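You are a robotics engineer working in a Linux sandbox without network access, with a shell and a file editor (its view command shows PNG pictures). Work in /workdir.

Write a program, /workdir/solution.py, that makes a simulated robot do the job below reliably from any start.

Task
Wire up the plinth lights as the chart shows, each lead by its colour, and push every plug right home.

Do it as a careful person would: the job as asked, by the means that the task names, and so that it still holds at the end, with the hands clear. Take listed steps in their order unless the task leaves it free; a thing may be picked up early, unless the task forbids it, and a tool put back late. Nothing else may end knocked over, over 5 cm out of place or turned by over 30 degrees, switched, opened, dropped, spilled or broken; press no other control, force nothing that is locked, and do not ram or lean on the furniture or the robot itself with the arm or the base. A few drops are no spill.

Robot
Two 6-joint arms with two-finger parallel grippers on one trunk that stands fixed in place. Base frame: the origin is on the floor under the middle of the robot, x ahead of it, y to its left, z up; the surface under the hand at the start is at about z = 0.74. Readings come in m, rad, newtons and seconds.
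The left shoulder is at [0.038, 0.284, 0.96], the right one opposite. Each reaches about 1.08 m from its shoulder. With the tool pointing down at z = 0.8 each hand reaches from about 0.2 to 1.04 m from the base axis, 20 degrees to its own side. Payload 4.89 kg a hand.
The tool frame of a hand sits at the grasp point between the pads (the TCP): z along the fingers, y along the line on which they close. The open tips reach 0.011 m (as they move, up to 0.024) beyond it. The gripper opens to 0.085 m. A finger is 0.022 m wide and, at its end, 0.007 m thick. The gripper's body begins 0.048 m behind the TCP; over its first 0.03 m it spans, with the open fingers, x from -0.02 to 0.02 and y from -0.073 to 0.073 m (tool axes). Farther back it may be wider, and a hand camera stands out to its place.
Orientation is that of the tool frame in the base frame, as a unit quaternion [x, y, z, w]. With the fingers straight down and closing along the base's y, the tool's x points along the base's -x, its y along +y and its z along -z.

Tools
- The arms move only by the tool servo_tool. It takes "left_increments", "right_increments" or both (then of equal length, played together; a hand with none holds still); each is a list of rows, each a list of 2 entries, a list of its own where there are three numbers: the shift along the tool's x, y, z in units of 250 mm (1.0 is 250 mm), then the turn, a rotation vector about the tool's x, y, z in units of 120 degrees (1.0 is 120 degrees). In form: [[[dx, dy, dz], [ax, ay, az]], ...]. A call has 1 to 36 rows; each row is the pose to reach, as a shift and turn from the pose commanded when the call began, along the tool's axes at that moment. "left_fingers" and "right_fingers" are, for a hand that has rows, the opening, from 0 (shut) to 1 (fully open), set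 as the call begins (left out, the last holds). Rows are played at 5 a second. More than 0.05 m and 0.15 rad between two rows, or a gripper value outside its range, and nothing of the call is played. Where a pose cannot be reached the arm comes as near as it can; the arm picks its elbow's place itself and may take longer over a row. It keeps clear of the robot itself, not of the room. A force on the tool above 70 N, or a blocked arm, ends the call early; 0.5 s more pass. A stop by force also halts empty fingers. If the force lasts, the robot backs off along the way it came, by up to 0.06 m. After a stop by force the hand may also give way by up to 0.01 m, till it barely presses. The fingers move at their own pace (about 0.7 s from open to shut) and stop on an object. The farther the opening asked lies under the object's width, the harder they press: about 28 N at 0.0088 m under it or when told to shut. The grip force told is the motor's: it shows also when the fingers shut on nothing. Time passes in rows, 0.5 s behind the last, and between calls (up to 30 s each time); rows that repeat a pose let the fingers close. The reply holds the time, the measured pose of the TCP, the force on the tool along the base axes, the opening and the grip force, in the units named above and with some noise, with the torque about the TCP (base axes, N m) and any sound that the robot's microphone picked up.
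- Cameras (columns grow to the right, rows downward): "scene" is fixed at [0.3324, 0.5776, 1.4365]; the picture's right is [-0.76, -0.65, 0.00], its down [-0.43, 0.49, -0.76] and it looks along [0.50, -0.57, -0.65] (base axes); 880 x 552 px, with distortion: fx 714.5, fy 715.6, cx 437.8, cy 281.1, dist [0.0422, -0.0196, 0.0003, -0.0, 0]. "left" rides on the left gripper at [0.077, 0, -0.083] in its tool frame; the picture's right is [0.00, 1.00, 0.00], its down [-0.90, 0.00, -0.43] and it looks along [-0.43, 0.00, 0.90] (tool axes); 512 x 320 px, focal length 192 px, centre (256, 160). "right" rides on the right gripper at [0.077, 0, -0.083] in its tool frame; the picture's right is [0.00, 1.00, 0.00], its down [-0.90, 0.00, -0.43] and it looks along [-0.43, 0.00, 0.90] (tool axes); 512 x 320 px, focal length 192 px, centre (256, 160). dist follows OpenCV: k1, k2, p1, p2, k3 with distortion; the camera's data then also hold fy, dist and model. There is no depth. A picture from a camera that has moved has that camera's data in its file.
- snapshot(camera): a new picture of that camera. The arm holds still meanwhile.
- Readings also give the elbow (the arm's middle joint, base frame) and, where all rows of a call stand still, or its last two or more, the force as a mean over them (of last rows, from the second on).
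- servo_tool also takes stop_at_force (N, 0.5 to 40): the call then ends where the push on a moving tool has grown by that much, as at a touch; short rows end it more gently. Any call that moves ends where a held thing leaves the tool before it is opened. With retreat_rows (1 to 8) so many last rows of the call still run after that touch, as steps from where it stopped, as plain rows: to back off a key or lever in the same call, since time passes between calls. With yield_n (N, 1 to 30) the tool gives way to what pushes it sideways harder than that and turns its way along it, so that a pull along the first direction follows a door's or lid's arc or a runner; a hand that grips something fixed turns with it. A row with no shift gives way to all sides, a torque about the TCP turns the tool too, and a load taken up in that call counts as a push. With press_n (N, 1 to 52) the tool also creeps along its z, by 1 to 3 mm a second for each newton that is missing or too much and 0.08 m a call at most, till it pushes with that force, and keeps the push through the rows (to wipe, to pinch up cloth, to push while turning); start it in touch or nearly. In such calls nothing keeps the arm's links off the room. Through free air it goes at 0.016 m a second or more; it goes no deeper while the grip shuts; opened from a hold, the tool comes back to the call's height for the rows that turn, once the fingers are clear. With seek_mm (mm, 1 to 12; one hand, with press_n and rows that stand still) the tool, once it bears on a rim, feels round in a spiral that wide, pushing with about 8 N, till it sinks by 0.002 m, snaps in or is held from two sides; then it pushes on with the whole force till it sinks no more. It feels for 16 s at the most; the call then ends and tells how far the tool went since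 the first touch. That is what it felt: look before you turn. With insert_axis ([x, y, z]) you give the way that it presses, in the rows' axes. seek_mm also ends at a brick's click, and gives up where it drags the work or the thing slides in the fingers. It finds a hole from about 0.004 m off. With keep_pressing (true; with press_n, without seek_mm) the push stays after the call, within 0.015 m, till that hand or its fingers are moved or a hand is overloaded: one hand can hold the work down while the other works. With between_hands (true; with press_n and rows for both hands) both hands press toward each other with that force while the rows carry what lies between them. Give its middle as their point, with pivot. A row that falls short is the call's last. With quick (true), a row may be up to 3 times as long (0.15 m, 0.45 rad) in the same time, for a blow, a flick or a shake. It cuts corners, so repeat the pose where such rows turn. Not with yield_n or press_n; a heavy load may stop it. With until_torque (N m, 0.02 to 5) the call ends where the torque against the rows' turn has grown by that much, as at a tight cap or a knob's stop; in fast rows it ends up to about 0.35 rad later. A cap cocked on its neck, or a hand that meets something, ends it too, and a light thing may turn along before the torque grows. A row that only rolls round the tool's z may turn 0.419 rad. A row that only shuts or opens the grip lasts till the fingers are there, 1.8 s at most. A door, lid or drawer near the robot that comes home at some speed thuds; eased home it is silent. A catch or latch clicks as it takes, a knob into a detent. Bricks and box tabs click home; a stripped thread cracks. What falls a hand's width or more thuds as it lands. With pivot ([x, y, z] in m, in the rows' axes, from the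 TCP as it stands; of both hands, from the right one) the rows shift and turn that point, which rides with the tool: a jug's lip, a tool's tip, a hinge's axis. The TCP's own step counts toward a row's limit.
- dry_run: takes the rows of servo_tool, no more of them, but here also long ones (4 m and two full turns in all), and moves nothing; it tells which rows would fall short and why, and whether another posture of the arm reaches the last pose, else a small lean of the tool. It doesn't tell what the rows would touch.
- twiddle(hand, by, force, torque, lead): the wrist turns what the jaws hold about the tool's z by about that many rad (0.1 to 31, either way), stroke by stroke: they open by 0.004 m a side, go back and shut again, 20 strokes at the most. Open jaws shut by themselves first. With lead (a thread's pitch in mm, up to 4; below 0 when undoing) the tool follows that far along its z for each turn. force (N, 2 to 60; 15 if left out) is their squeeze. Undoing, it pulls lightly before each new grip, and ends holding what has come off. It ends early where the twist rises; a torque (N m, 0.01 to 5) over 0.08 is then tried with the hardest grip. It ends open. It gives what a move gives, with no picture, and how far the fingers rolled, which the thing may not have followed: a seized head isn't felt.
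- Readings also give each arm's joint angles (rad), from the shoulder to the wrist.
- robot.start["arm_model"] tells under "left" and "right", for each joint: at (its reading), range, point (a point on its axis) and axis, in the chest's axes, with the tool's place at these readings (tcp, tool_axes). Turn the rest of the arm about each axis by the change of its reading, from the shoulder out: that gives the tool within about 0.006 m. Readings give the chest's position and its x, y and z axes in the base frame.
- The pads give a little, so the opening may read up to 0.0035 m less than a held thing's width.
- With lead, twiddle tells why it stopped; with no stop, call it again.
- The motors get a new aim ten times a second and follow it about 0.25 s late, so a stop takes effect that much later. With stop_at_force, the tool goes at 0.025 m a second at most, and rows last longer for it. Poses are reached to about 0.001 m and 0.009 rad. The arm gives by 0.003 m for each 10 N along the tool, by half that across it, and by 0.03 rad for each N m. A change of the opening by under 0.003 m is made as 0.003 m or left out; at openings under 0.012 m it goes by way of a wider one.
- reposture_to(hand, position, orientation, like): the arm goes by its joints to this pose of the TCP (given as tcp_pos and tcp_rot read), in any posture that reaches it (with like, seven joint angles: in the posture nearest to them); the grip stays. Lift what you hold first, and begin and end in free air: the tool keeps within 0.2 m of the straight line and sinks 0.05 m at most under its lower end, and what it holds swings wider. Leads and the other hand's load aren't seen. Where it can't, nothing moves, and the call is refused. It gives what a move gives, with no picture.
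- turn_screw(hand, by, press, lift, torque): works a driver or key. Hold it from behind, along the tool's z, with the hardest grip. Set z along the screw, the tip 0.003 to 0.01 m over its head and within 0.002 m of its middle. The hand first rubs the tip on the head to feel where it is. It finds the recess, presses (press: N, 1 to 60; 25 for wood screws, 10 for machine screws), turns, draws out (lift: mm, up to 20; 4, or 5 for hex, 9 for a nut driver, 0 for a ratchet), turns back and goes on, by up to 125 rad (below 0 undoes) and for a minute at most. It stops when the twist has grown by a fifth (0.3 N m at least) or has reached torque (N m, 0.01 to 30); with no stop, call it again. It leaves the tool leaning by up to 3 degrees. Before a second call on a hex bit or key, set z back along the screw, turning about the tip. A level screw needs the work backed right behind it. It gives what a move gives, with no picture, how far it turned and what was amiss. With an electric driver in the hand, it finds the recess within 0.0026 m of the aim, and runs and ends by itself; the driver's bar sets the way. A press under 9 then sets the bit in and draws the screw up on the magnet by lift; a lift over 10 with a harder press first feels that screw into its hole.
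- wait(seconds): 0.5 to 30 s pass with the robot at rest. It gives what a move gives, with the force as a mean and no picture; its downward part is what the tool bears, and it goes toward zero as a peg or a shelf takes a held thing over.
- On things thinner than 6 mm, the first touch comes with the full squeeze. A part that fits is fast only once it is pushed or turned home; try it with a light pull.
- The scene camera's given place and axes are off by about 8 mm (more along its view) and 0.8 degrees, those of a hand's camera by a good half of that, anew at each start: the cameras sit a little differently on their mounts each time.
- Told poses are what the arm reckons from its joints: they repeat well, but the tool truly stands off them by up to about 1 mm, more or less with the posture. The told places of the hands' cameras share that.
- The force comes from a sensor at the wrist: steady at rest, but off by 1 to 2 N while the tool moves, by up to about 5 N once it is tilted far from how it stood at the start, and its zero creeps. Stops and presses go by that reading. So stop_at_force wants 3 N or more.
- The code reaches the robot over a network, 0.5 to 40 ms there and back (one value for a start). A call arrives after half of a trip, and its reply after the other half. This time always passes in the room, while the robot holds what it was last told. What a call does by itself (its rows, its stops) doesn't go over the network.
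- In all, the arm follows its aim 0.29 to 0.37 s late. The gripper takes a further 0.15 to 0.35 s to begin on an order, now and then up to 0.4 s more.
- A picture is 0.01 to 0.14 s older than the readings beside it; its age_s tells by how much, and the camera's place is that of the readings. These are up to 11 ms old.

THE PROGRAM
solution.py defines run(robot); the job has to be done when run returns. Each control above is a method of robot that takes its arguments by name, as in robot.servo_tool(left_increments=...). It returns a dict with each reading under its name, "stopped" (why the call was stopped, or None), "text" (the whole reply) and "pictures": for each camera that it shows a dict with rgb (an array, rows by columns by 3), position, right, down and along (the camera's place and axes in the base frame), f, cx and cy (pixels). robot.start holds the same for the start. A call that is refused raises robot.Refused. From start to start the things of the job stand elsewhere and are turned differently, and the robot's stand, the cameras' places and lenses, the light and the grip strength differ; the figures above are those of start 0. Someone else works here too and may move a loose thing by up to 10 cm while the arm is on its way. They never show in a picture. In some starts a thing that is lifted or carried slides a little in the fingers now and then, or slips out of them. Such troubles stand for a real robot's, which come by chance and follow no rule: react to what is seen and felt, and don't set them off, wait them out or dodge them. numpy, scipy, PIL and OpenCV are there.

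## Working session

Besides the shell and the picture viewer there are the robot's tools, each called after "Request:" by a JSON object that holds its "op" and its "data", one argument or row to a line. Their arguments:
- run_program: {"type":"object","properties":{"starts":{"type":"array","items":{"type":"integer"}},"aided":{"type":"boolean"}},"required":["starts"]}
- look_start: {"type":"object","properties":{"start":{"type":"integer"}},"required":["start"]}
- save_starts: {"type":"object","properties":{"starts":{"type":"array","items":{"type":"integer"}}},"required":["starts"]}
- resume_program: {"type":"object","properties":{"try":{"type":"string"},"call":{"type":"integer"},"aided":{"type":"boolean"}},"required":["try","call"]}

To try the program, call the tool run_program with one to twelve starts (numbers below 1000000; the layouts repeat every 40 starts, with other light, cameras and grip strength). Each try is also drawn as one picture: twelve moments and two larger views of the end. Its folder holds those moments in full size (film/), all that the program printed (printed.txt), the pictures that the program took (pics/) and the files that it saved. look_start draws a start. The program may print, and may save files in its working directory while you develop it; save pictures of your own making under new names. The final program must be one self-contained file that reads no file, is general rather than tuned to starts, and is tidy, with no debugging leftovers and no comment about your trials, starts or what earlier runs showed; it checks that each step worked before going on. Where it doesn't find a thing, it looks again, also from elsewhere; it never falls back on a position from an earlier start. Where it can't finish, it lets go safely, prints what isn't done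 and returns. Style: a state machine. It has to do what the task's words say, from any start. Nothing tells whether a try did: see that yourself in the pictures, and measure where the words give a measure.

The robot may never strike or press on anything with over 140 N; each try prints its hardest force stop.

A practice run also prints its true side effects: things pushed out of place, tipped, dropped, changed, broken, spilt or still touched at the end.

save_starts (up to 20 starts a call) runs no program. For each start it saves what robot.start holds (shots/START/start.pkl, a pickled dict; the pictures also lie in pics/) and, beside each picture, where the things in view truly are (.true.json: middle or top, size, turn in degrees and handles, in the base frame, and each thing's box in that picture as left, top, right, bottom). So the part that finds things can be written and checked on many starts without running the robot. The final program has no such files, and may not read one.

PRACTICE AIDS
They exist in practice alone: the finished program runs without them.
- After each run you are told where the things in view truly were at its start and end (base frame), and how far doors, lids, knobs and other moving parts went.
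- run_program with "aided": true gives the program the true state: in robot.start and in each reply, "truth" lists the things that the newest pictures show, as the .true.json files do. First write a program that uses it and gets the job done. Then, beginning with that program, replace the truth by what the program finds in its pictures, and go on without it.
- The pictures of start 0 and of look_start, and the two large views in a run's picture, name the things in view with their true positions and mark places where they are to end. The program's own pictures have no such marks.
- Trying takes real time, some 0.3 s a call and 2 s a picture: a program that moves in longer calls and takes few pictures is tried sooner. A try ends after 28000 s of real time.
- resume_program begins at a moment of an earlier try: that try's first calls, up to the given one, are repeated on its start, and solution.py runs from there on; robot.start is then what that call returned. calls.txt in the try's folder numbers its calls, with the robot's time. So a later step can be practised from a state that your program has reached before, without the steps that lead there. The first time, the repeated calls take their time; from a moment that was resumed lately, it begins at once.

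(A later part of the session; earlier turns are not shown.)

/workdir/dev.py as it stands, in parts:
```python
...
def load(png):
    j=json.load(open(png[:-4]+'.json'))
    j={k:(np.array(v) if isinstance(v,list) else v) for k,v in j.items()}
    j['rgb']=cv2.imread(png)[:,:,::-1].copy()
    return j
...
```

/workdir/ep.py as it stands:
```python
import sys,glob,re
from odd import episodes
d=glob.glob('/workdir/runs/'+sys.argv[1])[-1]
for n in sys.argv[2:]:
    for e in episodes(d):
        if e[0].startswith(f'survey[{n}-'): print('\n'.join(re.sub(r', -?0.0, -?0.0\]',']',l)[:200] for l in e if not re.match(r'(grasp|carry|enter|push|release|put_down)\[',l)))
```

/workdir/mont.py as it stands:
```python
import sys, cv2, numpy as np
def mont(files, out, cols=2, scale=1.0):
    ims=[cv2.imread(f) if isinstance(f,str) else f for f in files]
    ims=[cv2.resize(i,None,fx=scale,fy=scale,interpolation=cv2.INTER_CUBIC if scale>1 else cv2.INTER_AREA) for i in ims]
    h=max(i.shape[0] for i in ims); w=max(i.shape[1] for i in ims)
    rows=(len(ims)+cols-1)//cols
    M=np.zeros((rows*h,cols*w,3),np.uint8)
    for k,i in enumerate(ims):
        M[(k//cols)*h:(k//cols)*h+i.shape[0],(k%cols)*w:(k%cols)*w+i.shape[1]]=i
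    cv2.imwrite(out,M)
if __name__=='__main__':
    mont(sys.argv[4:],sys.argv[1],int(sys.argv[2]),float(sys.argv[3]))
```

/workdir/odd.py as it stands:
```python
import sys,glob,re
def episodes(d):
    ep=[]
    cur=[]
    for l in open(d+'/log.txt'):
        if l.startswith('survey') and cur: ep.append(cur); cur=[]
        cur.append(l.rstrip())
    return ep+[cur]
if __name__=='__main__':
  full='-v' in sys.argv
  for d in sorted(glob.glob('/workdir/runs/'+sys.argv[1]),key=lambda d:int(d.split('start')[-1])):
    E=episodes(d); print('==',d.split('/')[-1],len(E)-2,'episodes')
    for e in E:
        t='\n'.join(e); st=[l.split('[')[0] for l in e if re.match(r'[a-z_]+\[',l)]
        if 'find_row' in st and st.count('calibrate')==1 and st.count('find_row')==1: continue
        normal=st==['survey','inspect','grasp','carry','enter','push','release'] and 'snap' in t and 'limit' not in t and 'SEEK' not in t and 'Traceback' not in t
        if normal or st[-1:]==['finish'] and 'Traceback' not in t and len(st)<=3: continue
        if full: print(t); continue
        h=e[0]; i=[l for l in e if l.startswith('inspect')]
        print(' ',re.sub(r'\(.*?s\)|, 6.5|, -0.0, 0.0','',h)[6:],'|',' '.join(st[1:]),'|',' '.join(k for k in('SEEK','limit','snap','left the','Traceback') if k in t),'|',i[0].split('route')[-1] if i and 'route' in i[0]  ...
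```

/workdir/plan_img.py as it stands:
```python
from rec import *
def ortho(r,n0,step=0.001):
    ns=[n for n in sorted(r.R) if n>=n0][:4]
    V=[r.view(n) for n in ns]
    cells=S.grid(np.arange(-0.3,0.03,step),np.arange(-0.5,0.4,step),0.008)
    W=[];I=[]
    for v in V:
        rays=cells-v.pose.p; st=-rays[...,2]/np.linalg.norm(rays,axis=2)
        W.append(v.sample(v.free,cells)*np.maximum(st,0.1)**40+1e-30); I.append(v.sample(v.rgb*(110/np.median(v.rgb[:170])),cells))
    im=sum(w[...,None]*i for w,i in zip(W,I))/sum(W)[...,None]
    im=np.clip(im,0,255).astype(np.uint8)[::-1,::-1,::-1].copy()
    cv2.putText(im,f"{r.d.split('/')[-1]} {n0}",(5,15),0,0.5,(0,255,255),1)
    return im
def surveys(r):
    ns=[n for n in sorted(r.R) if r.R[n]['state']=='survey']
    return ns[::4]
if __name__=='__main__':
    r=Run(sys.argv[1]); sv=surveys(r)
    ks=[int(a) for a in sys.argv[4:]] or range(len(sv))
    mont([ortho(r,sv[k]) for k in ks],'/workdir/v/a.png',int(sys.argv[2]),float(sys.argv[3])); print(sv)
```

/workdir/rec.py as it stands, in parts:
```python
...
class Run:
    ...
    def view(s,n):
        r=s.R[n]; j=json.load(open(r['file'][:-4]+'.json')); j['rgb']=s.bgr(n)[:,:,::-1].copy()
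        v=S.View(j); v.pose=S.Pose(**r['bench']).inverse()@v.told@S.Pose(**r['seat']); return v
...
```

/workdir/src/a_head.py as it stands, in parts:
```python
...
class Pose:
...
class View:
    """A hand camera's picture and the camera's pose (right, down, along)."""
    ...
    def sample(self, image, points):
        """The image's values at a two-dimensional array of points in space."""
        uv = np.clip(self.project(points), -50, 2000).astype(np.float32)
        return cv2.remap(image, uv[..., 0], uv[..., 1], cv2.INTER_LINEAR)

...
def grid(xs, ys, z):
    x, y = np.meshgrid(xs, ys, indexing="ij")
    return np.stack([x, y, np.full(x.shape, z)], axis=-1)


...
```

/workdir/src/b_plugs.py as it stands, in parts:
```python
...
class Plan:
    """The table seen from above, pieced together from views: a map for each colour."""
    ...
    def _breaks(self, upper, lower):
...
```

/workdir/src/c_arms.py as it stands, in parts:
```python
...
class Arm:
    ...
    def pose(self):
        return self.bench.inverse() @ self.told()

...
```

View /workdir/v/b.png

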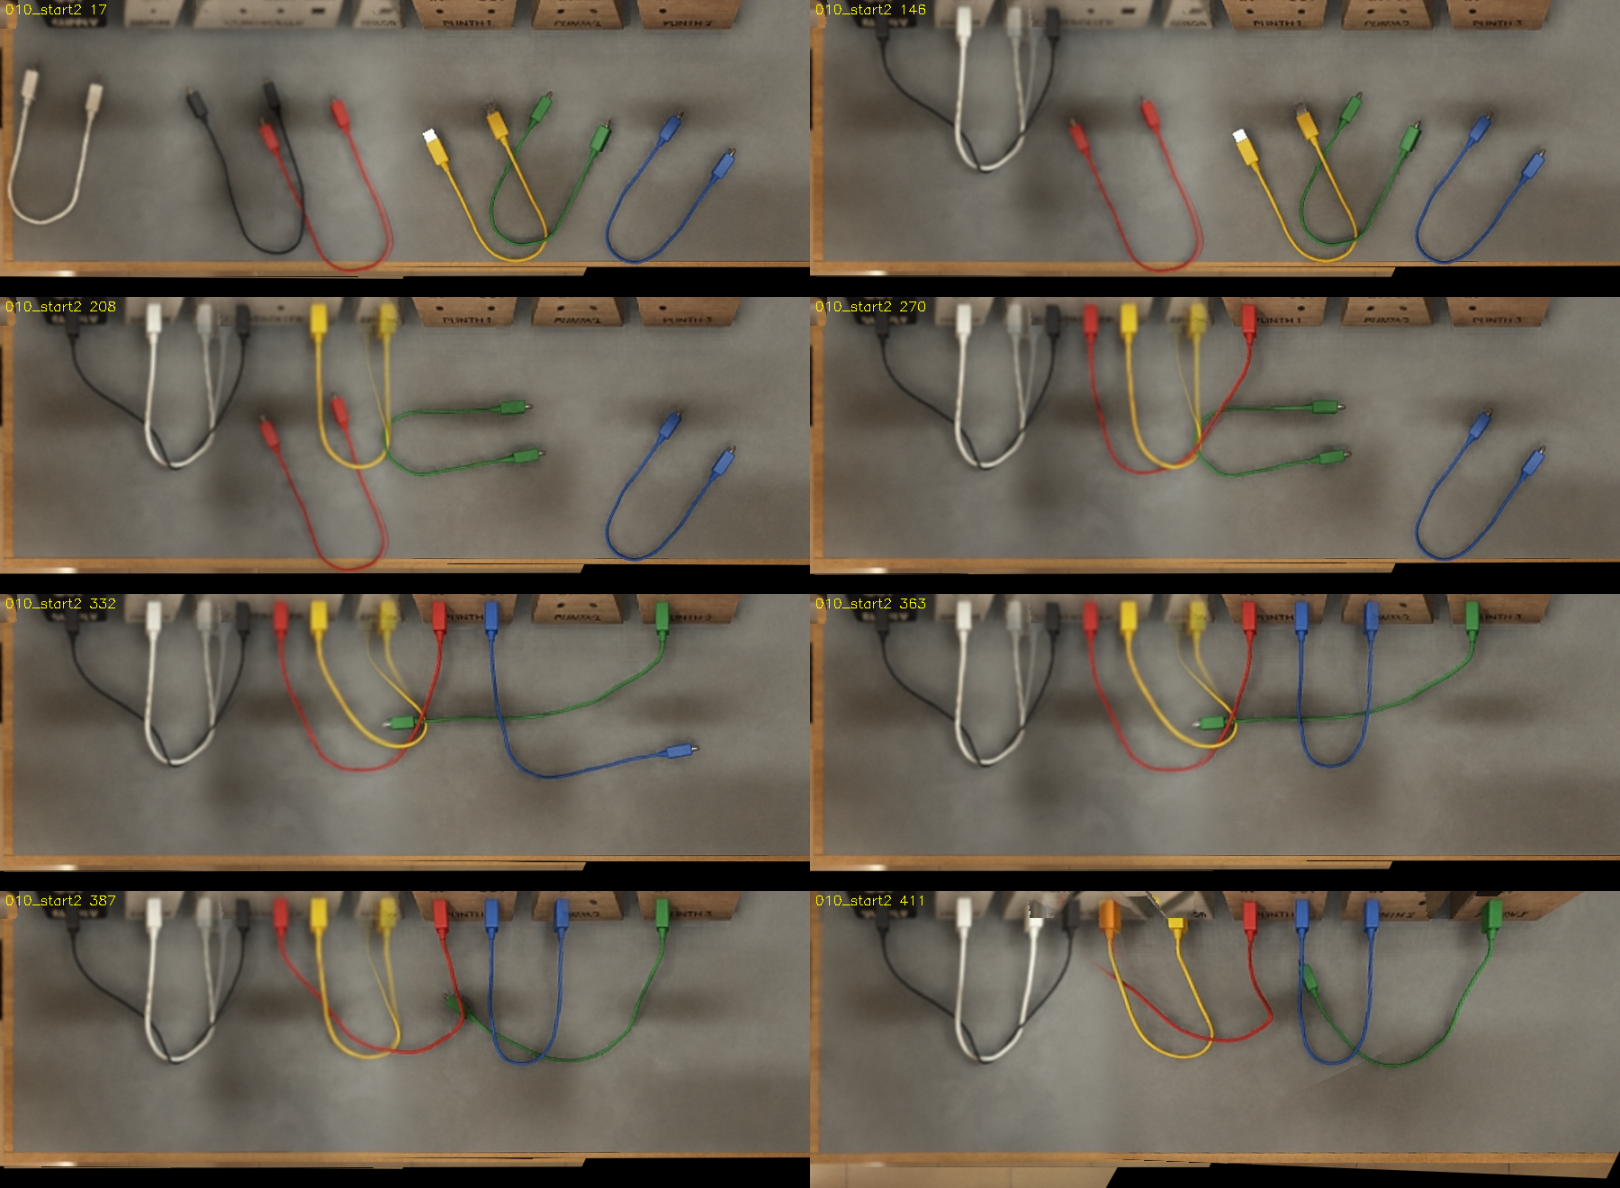

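View /workdir/v/a.png

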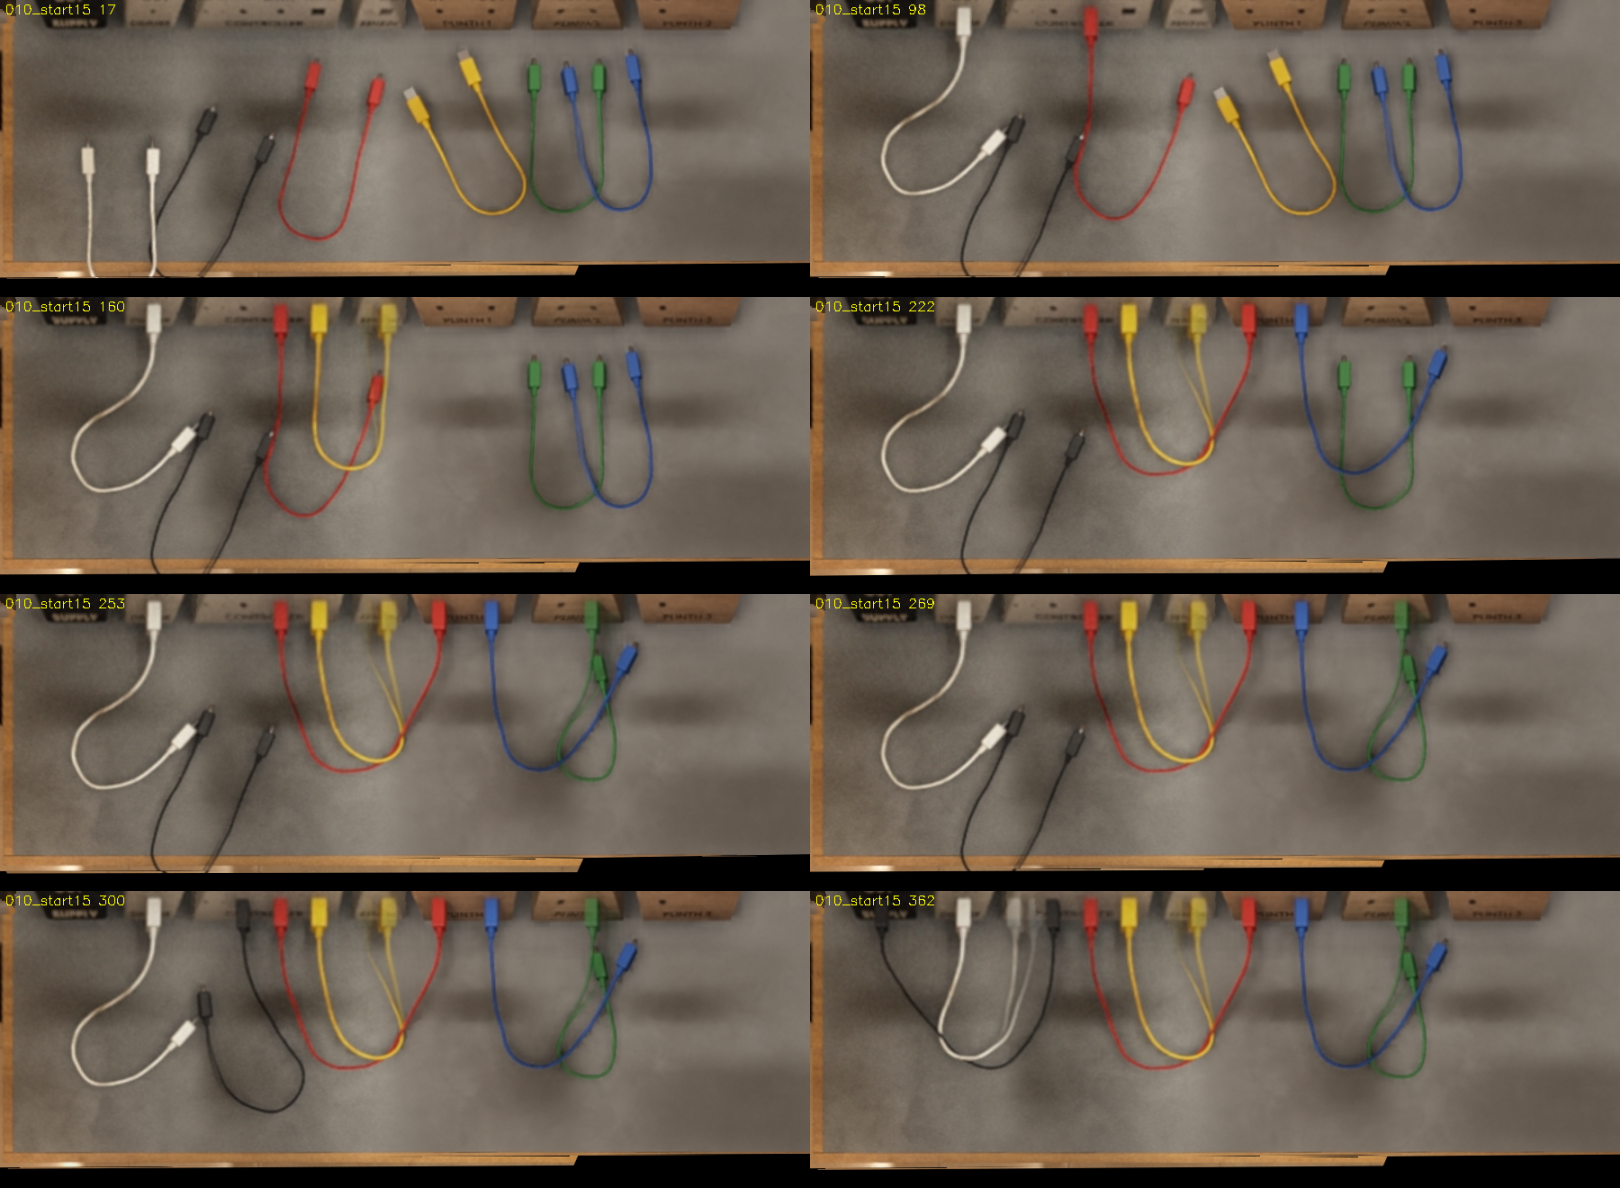

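```bash
cd /workdir && cat > snaps.py <<'EOF'
import sys,glob,re
from odd import episodes
for d in sorted(glob.glob('/workdir/runs/'+sys.argv[1]),key=lambda d:int(d.split('start')[-1])):
    out=[]
    for e in episodes(d):
        m=re.search(r's\) (\w+) -> ',e[0])
        if not m: continue
        idx=[k for k,l in enumerate(e) if l.startswith('enter[')]
        if not idx or 'PUSH' not in e[idx[0]]: continue
        n=0
        for l in e[idx[0]+1:]:
            if l.startswith('push['): break
            if ' tcp ' in l: n+=1
        t='\n'.join(e[:idx[0]])
        out.append(m.group(1)[:3]+str(n)+('e' if 'snap' in t else ''))
    print(d.split('/')[-1],' '.join(sorted(out)))
EOF
python3 snaps.py '010_*'; python3 ep.py 010_start4 111; python3 ep.py 010_start2 386
```

```text
010_start0 bla1 bla1 blu1 blu1 gre1 gre1 red1 red1 whi1 whi1 yel1 yel1
010_start1 bla1 bla1 blu1 blu1 gre1 gre1 red1 red1 whi1 whi2 yel1 yel1
010_start2 bla1 bla2 blu1 blu1 gre1 gre1 red1 red1 whi1 whi1 yel1 yel1
010_start3 bla1 bla1 blu1 blu1 gre1 gre1 red1 red1 whi1 whi1 yel1 yel1
010_start4 bla1 bla1 blu1 blu1 gre1 gre1 red1 red1 whi1 whi3 yel1 yel1
010_start9 bla1 bla1 blu1 blu1 gre1 gre1 red1 whi1 whi1 yel1 yel1
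010_start14 bla1 bla1 blu3 gre1 gre2 red1 red1 whi1 whi1 yel1 yel1
010_start15 bla1 bla1 blu1 gre1 red1 red1 whi1 whi1 yel1 yel1
survey[111-116] -> INSPECT (3.0s) white -> CONTROLLER DIM left lean 0.15 plug [-103.5, 142.0, 6.5] [-50.0]
    124 look true [-103.5, 140.6, 6.9] yaw -50 tilt 89 true-est [-0.6, -0.1, 0.4]
inspect[117-124] -> GRASP (1.3s) plug [-102.9, 140.6, 6.5] [-50.4] misfit 0.17 last 0.12 [-0.0, -0.3] open 0.019 route [[-20, 0, 2], [0, 0, 2]] cost 7.6
    125 t=190 tcp [-119.1, 160.6, 75.3] F [1.3, -0.4, 0.3] w 19.6 g 0.1
    126 t=194 tcp [-106.0, 144.6, 27.1] F [0.1, -0.1, 0.6] w 19.6 g 0.0
    127 t=196 tcp [-106.1, 144.7, 27.1] F [0.3, -0.0, 0.8] w 14.5 g 0.0
    128 t=198 tcp [-106.1, 144.7, 27.1] F [0.5, 0.3, 0.6] w 13.3 g 31.1
    129 look true [-101.5, 138.6, 6.9] yaw -51 tilt 88 true-est [1.3, -2.1, 0.4]
    130 t=203 tcp [-65.6, 162.0, 80.3] F [-0.4, -1.1, -0.3] w 13.3 g 30.9
    131 look true [-58.4, 162.7, 59.9] yaw -1 tilt 88 true-est [2.1, 0.7, 0.2]
    132 t=204 tcp [-41.4, 161.7, 69.0] F [-0.6, -0.8, 0.0] w 13.3 g 30.8
    133 t=207 tcp [-35.4, 161.3, 68.5] F [-1.1, -0.3, -0.2] w 13.3 g 30.7  TOUCH
    134 look true [-28.4, 161.6, 47.9] yaw 0 tilt 89 true-est [1.7, 0.4, -0.1]
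    135 t=208 tcp [-40.0, 162.2, 68.6] F [0.4, -0.1, 0.0] w 13.3 g 31.1
    136 t=209 tcp [-39.4, 162.8, 55.1] F [-0.3, -0.5, 0.0] w 13.3 g 31.1
    137 t=211 tcp [-39.3, 161.8, 54.1] F [-0.3, 0.1, 0.3] w 13.3 g 30.5
    138 t=214 tcp [-31.6, 161.8, 54.9] F [-4.7, 0.8, 0.4] w 12.8 g 30.9
    139 t=218 tcp [-23.5, 162.1, 54.8] F [-1.7, -0.1, 0.5] w 12.8 g 30.7  TOUCH
    140 t=221 tcp [-21.9, 162.1, 53.9] F [-2.3, -0.2, 0.9] w 13.3 g 30.7  TOUCH
    141 t=225 tcp [-15.2, 162.1, 52.6] F [-35.2, 2.6, 3.9] w 13.3 g 31.1
    142 look true [-16.4, 162.6, 32.9] yaw 0 tilt 91 true-est [-7.7, 0.4, 1.1]
    143 t=228 tcp [-15.2, 163.4, 52.5] F [-0.3, 2.5, -0.5] w 23.6 g 0.1
    144 t=230 tcp [-16.7, 162.0, 126.2] F [-0.1, -0.3, -0.4] w 24.0 g 0.2
survey[386-391] -> INSPECT (0.9s) green -> PLINTH 2 OUT right lean 0.15 plug [-99.0, -108.5, 6.5] [50.0]
inspect[392-399] -> GRASP (1.4s) plug [-99.0, -110.1, 6.5] [51.0] misfit 0.13 last 0.12 [-0.2, -0.4] open 0.022 route [[44, 0, 5], [44, 0, 5], [0, 0, 5]] cost 5.1
    400 t=685 tcp [-75.4, -79.9, 74.8] F [0.1, -0.3, 0.7] w 22.4 g 0.1
    401 t=691 tcp [-102.6, -114.1, 30.7] F [0.8, 0.2, -0.1] w 22.4 g 0.0
    402 t=693 tcp [-102.6, -114.1, 30.6] F [0.7, 0.0, 0.1] w 15.0 g 0.1
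    403 t=695 tcp [-102.6, -114.1, 30.6] F [0.6, 0.0, 0.2] w 12.9 g 33.2
    405 t=699 tcp [-95.4, -134.8, 83.1] F [3.9, 4.1, -2.4] w 12.9 g 32.2  TOUCH
    407 t=700 tcp [-95.5, -132.0, 83.6] F [1.1, 1.5, -0.8] w 12.9 g 32.9  TOUCH
    408 t=702 tcp [-95.1, -131.7, 83.7] F [2.7, 2.6, -1.0] w 23.5 g 0.1
    409 t=704 tcp [-101.3, -126.5, 116.1] F [21.0, 16.4, -19.8] w 22.8 g 0.1
    STOP 410 stopped in row 3 (right hand): the force on the tool passed its limit at 83 N (the readings are from after the stop); the commanded pose is now the measured one
```

```bash
cd /workdir && cat > t6.py <<'EOF'
from plan_img import *
import itertools
ims=[]
def first_views():
    for s in [4,9,10,14,17,22,15,29]:
        D=pickle.load(open(f'runs/007_start{s}/views.pkl','rb'))
        yield f'7_{s}',[S.View(pic,S.Pose(**pose)) for tag,pic,pose,bench,truth in D[:4]]
    for s in [0,1,2,3,4,9,14,15]:
        r=Run(f'010_start{s}'); yield f'10_{s}',[r.view(n) for n in (17,18,20,21)]
if __name__=='__main__':
  for name,V in first_views():
    P=S.Plan(V,(-0.3,0.0),(-0.5,0.4))
    print(name,[(a[:3],b[:3],P._breaks(a,b),P._breaks(b,a)) for a,b in itertools.combinations(S.CHART,2) if P._breaks(a,b)+P._breaks(b,a)>0])
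EOF
python3 t6.py
```

```text
7_4 [('bla', 'whi', 0, 35), ('bla', 'red', 0, 2), ('bla', 'gre', 1, 0), ('blu', 'gre', 7, 0)]
7_9 [('bla', 'red', 4, 15), ('bla', 'gre', 0, 1)]
7_10 [('bla', 'whi', 4, 0), ('bla', 'red', 8, 0), ('bla', 'blu', 0, 1), ('yel', 'red', 6, 0)]
7_14 [('bla', 'blu', 3, 0)]
7_17 []
7_22 [('bla', 'gre', 0, 3), ('yel', 'gre', 1, 4)]
7_15 [('bla', 'whi', 0, 8), ('bla', 'yel', 3, 0), ('bla', 'red', 1, 0), ('bla', 'gre', 2, 0), ('blu', 'gre', 8, 0)]
7_29 [('bla', 'whi', 3, 1), ('bla', 'red', 0, 16), ('bla', 'blu', 4, 0), ('yel', 'gre', 9, 14)]
10_0 [('bla', 'red', 3, 0), ('bla', 'blu', 0, 1), ('yel', 'gre', 1, 0)]
10_1 []
10_2 [('bla', 'yel', 9, 0), ('bla', 'red', 10, 17), ('bla', 'gre', 5, 0), ('yel', 'gre', 19, 7)]
10_3 [('bla', 'yel', 9, 0), ('bla', 'blu', 0, 1), ('yel', 'gre', 0, 4)]
10_4 [('bla', 'whi', 0, 30), ('bla', 'red', 1, 1), ('blu', 'gre', 8, 0)]
10_9 [('bla', 'red', 2, 8)]
10_14 [('bla', 'blu', 2, 0)]
10_15 [('bla', 'whi', 0, 3), ('bla', 'blu', 3, 0), ('blu', 'gre', 4, 0)]
```

```bash
cd /workdir && python3 rec.py 010_start4 2 1.6 134 142 146 147; cp v/a.png v/b.png; cat > t7.py <<'EOF'
from t6 import *
ims=[]
want={'7_4':[(0.2,-0.17),(-0.27,-0.17)],'7_9':[(0.06,-0.19)],'7_10':[(0.2,-0.17),(0.1,-0.17),(-0.03,-0.17)],'7_29':[(0.1,-0.17),(-0.17,-0.17)],'10_2':[(0.08,-0.17),(-0.17,-0.17)],'10_15':[(0.22,-0.2),(-0.26,-0.15)]}
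for name,V in first_views():
    for y,x in want.get(name,[]):
        v=min(V,key=lambda v:abs(v.pose.p[1]-y))
        cells=S.grid(np.arange(x-0.11,x+0.11,0.00055),np.arange(y-0.11,y+0.11,0.00055),0.004)
        im=np.clip(v.sample(v.rgb*(120/np.median(v.rgb[:170])),cells),0,255).astype(np.uint8)[::-1,::-1,::-1].copy()
        cv2.putText(im,name,(5,15),0,0.5,(0,255,255),1); ims.append(im)
mont(ims,'v/a.png',4,1)
EOF
python3 t7.py
```

```text
(no output)
```

View /workdir/v/b.png

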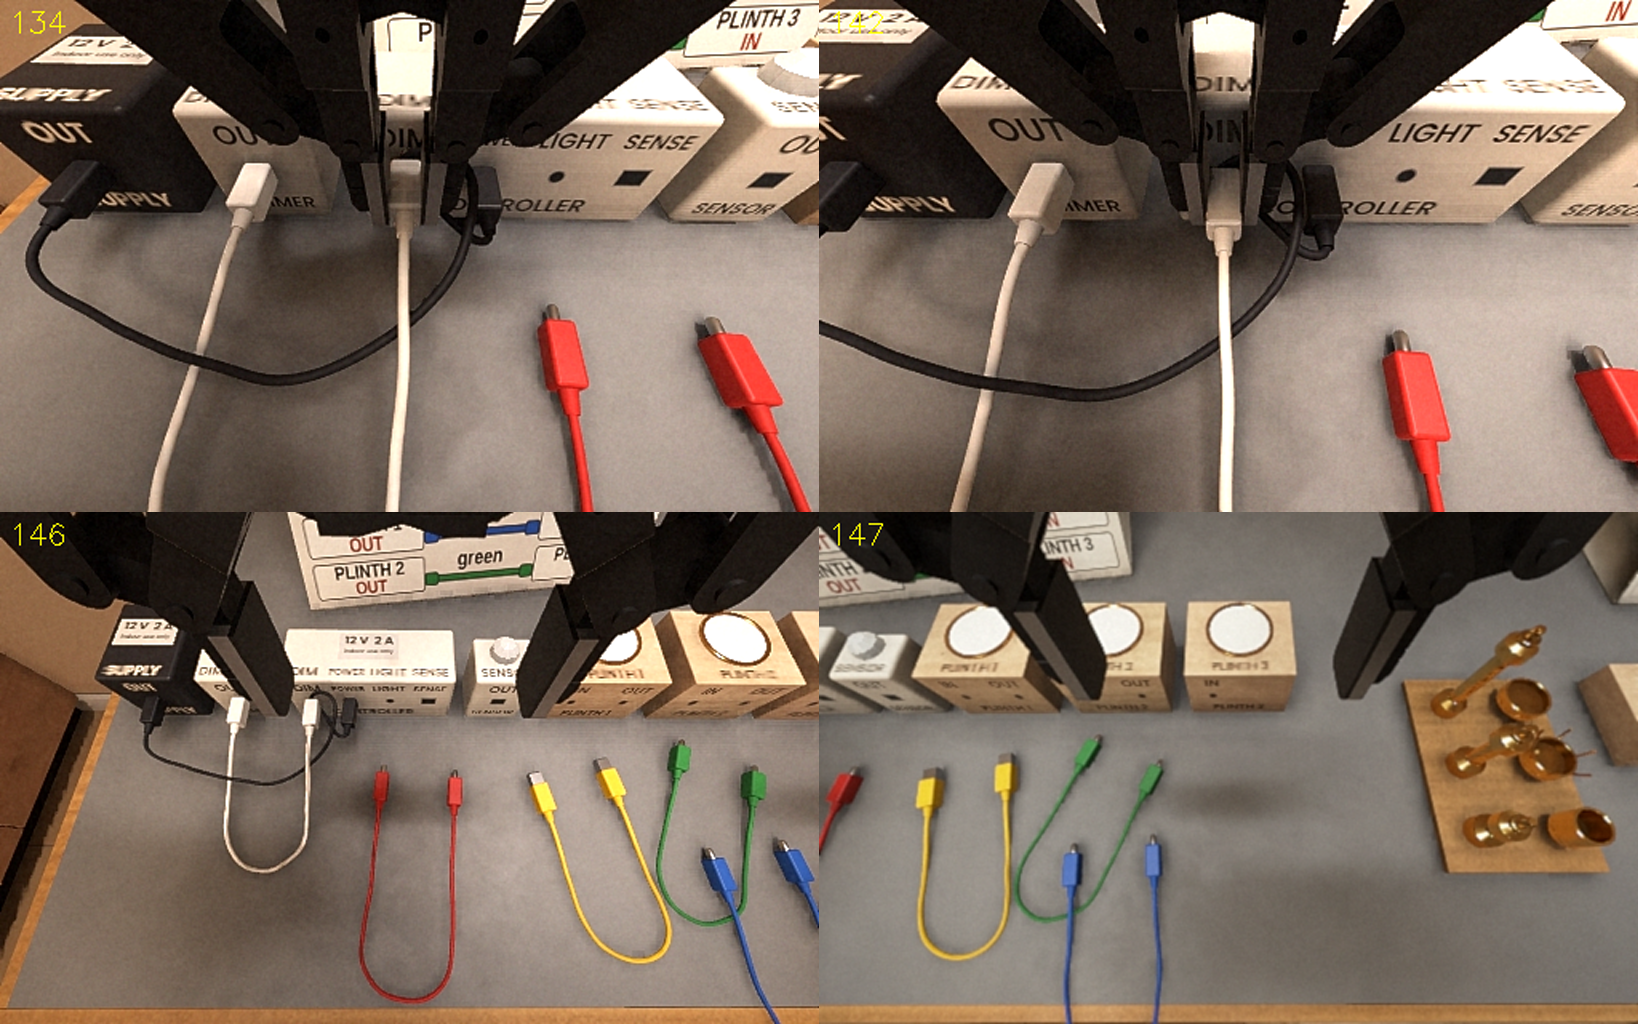

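View /workdir/v/a.png

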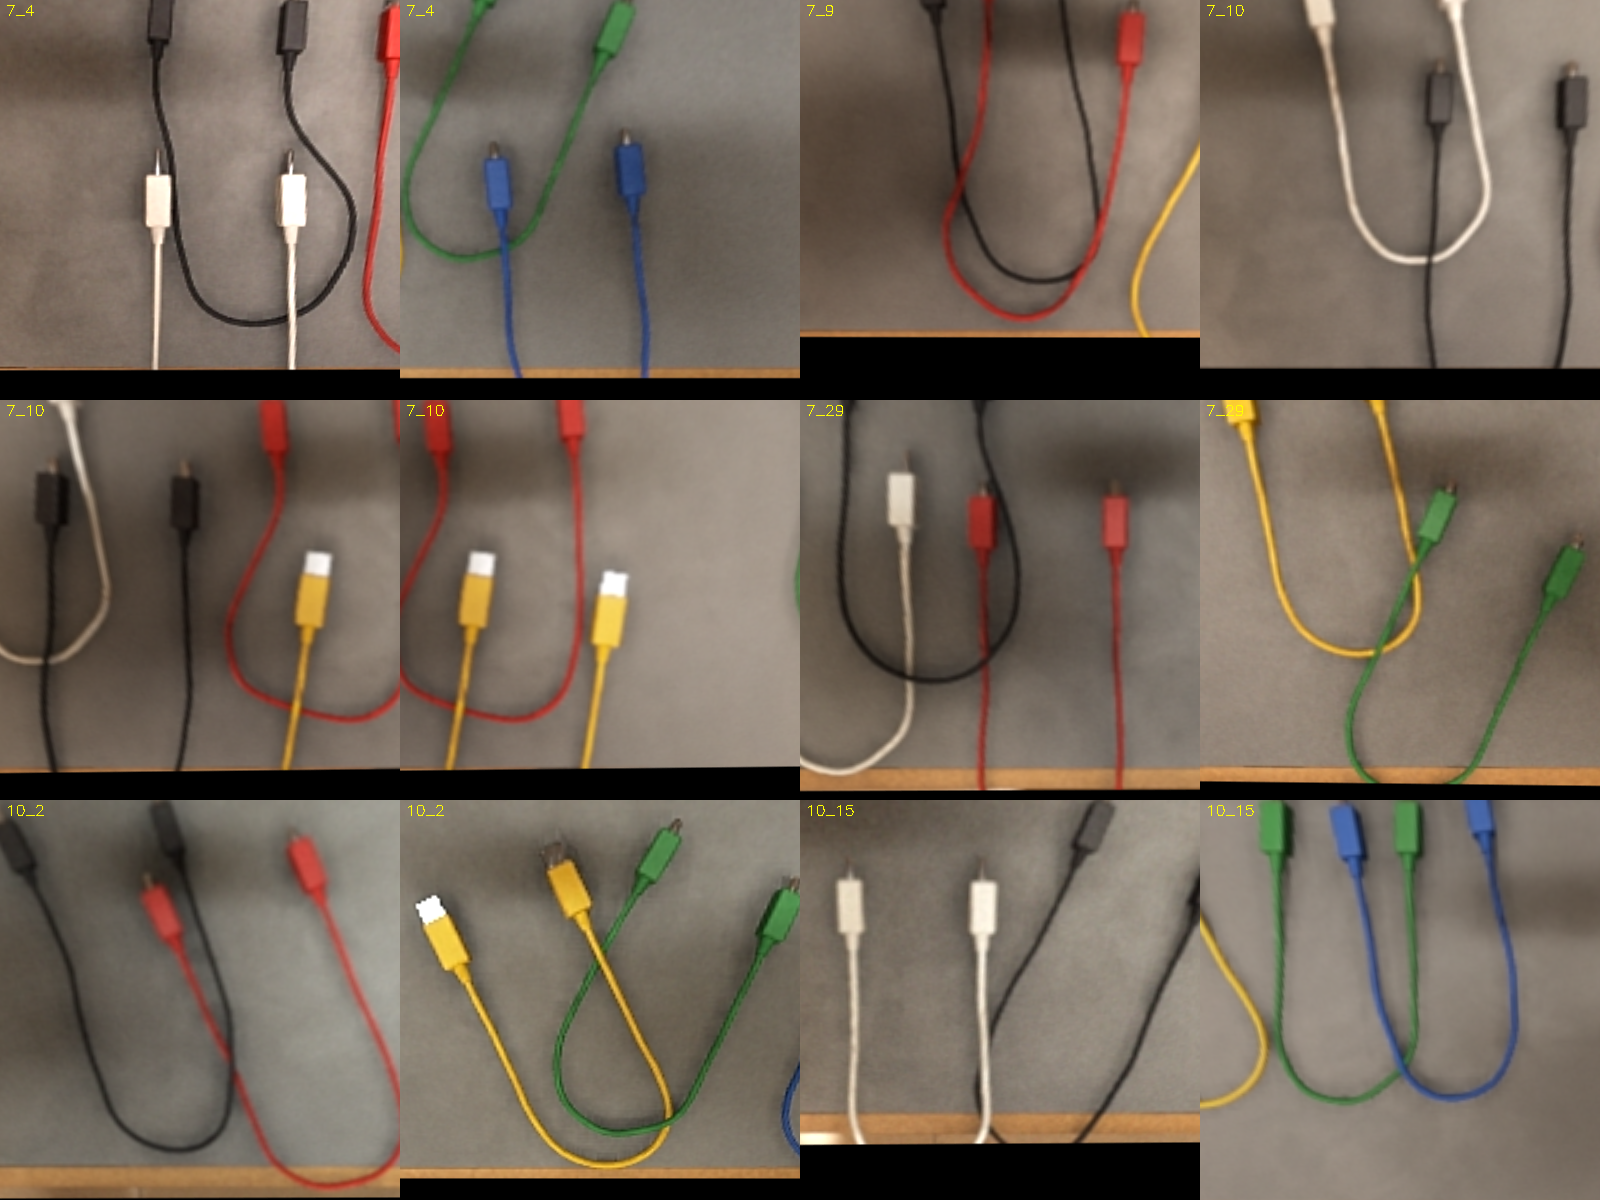

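```bash
cd /workdir && python3 rec.py 010_start2 2 1.5 399 404 406 411
```

```text
(no output)
```

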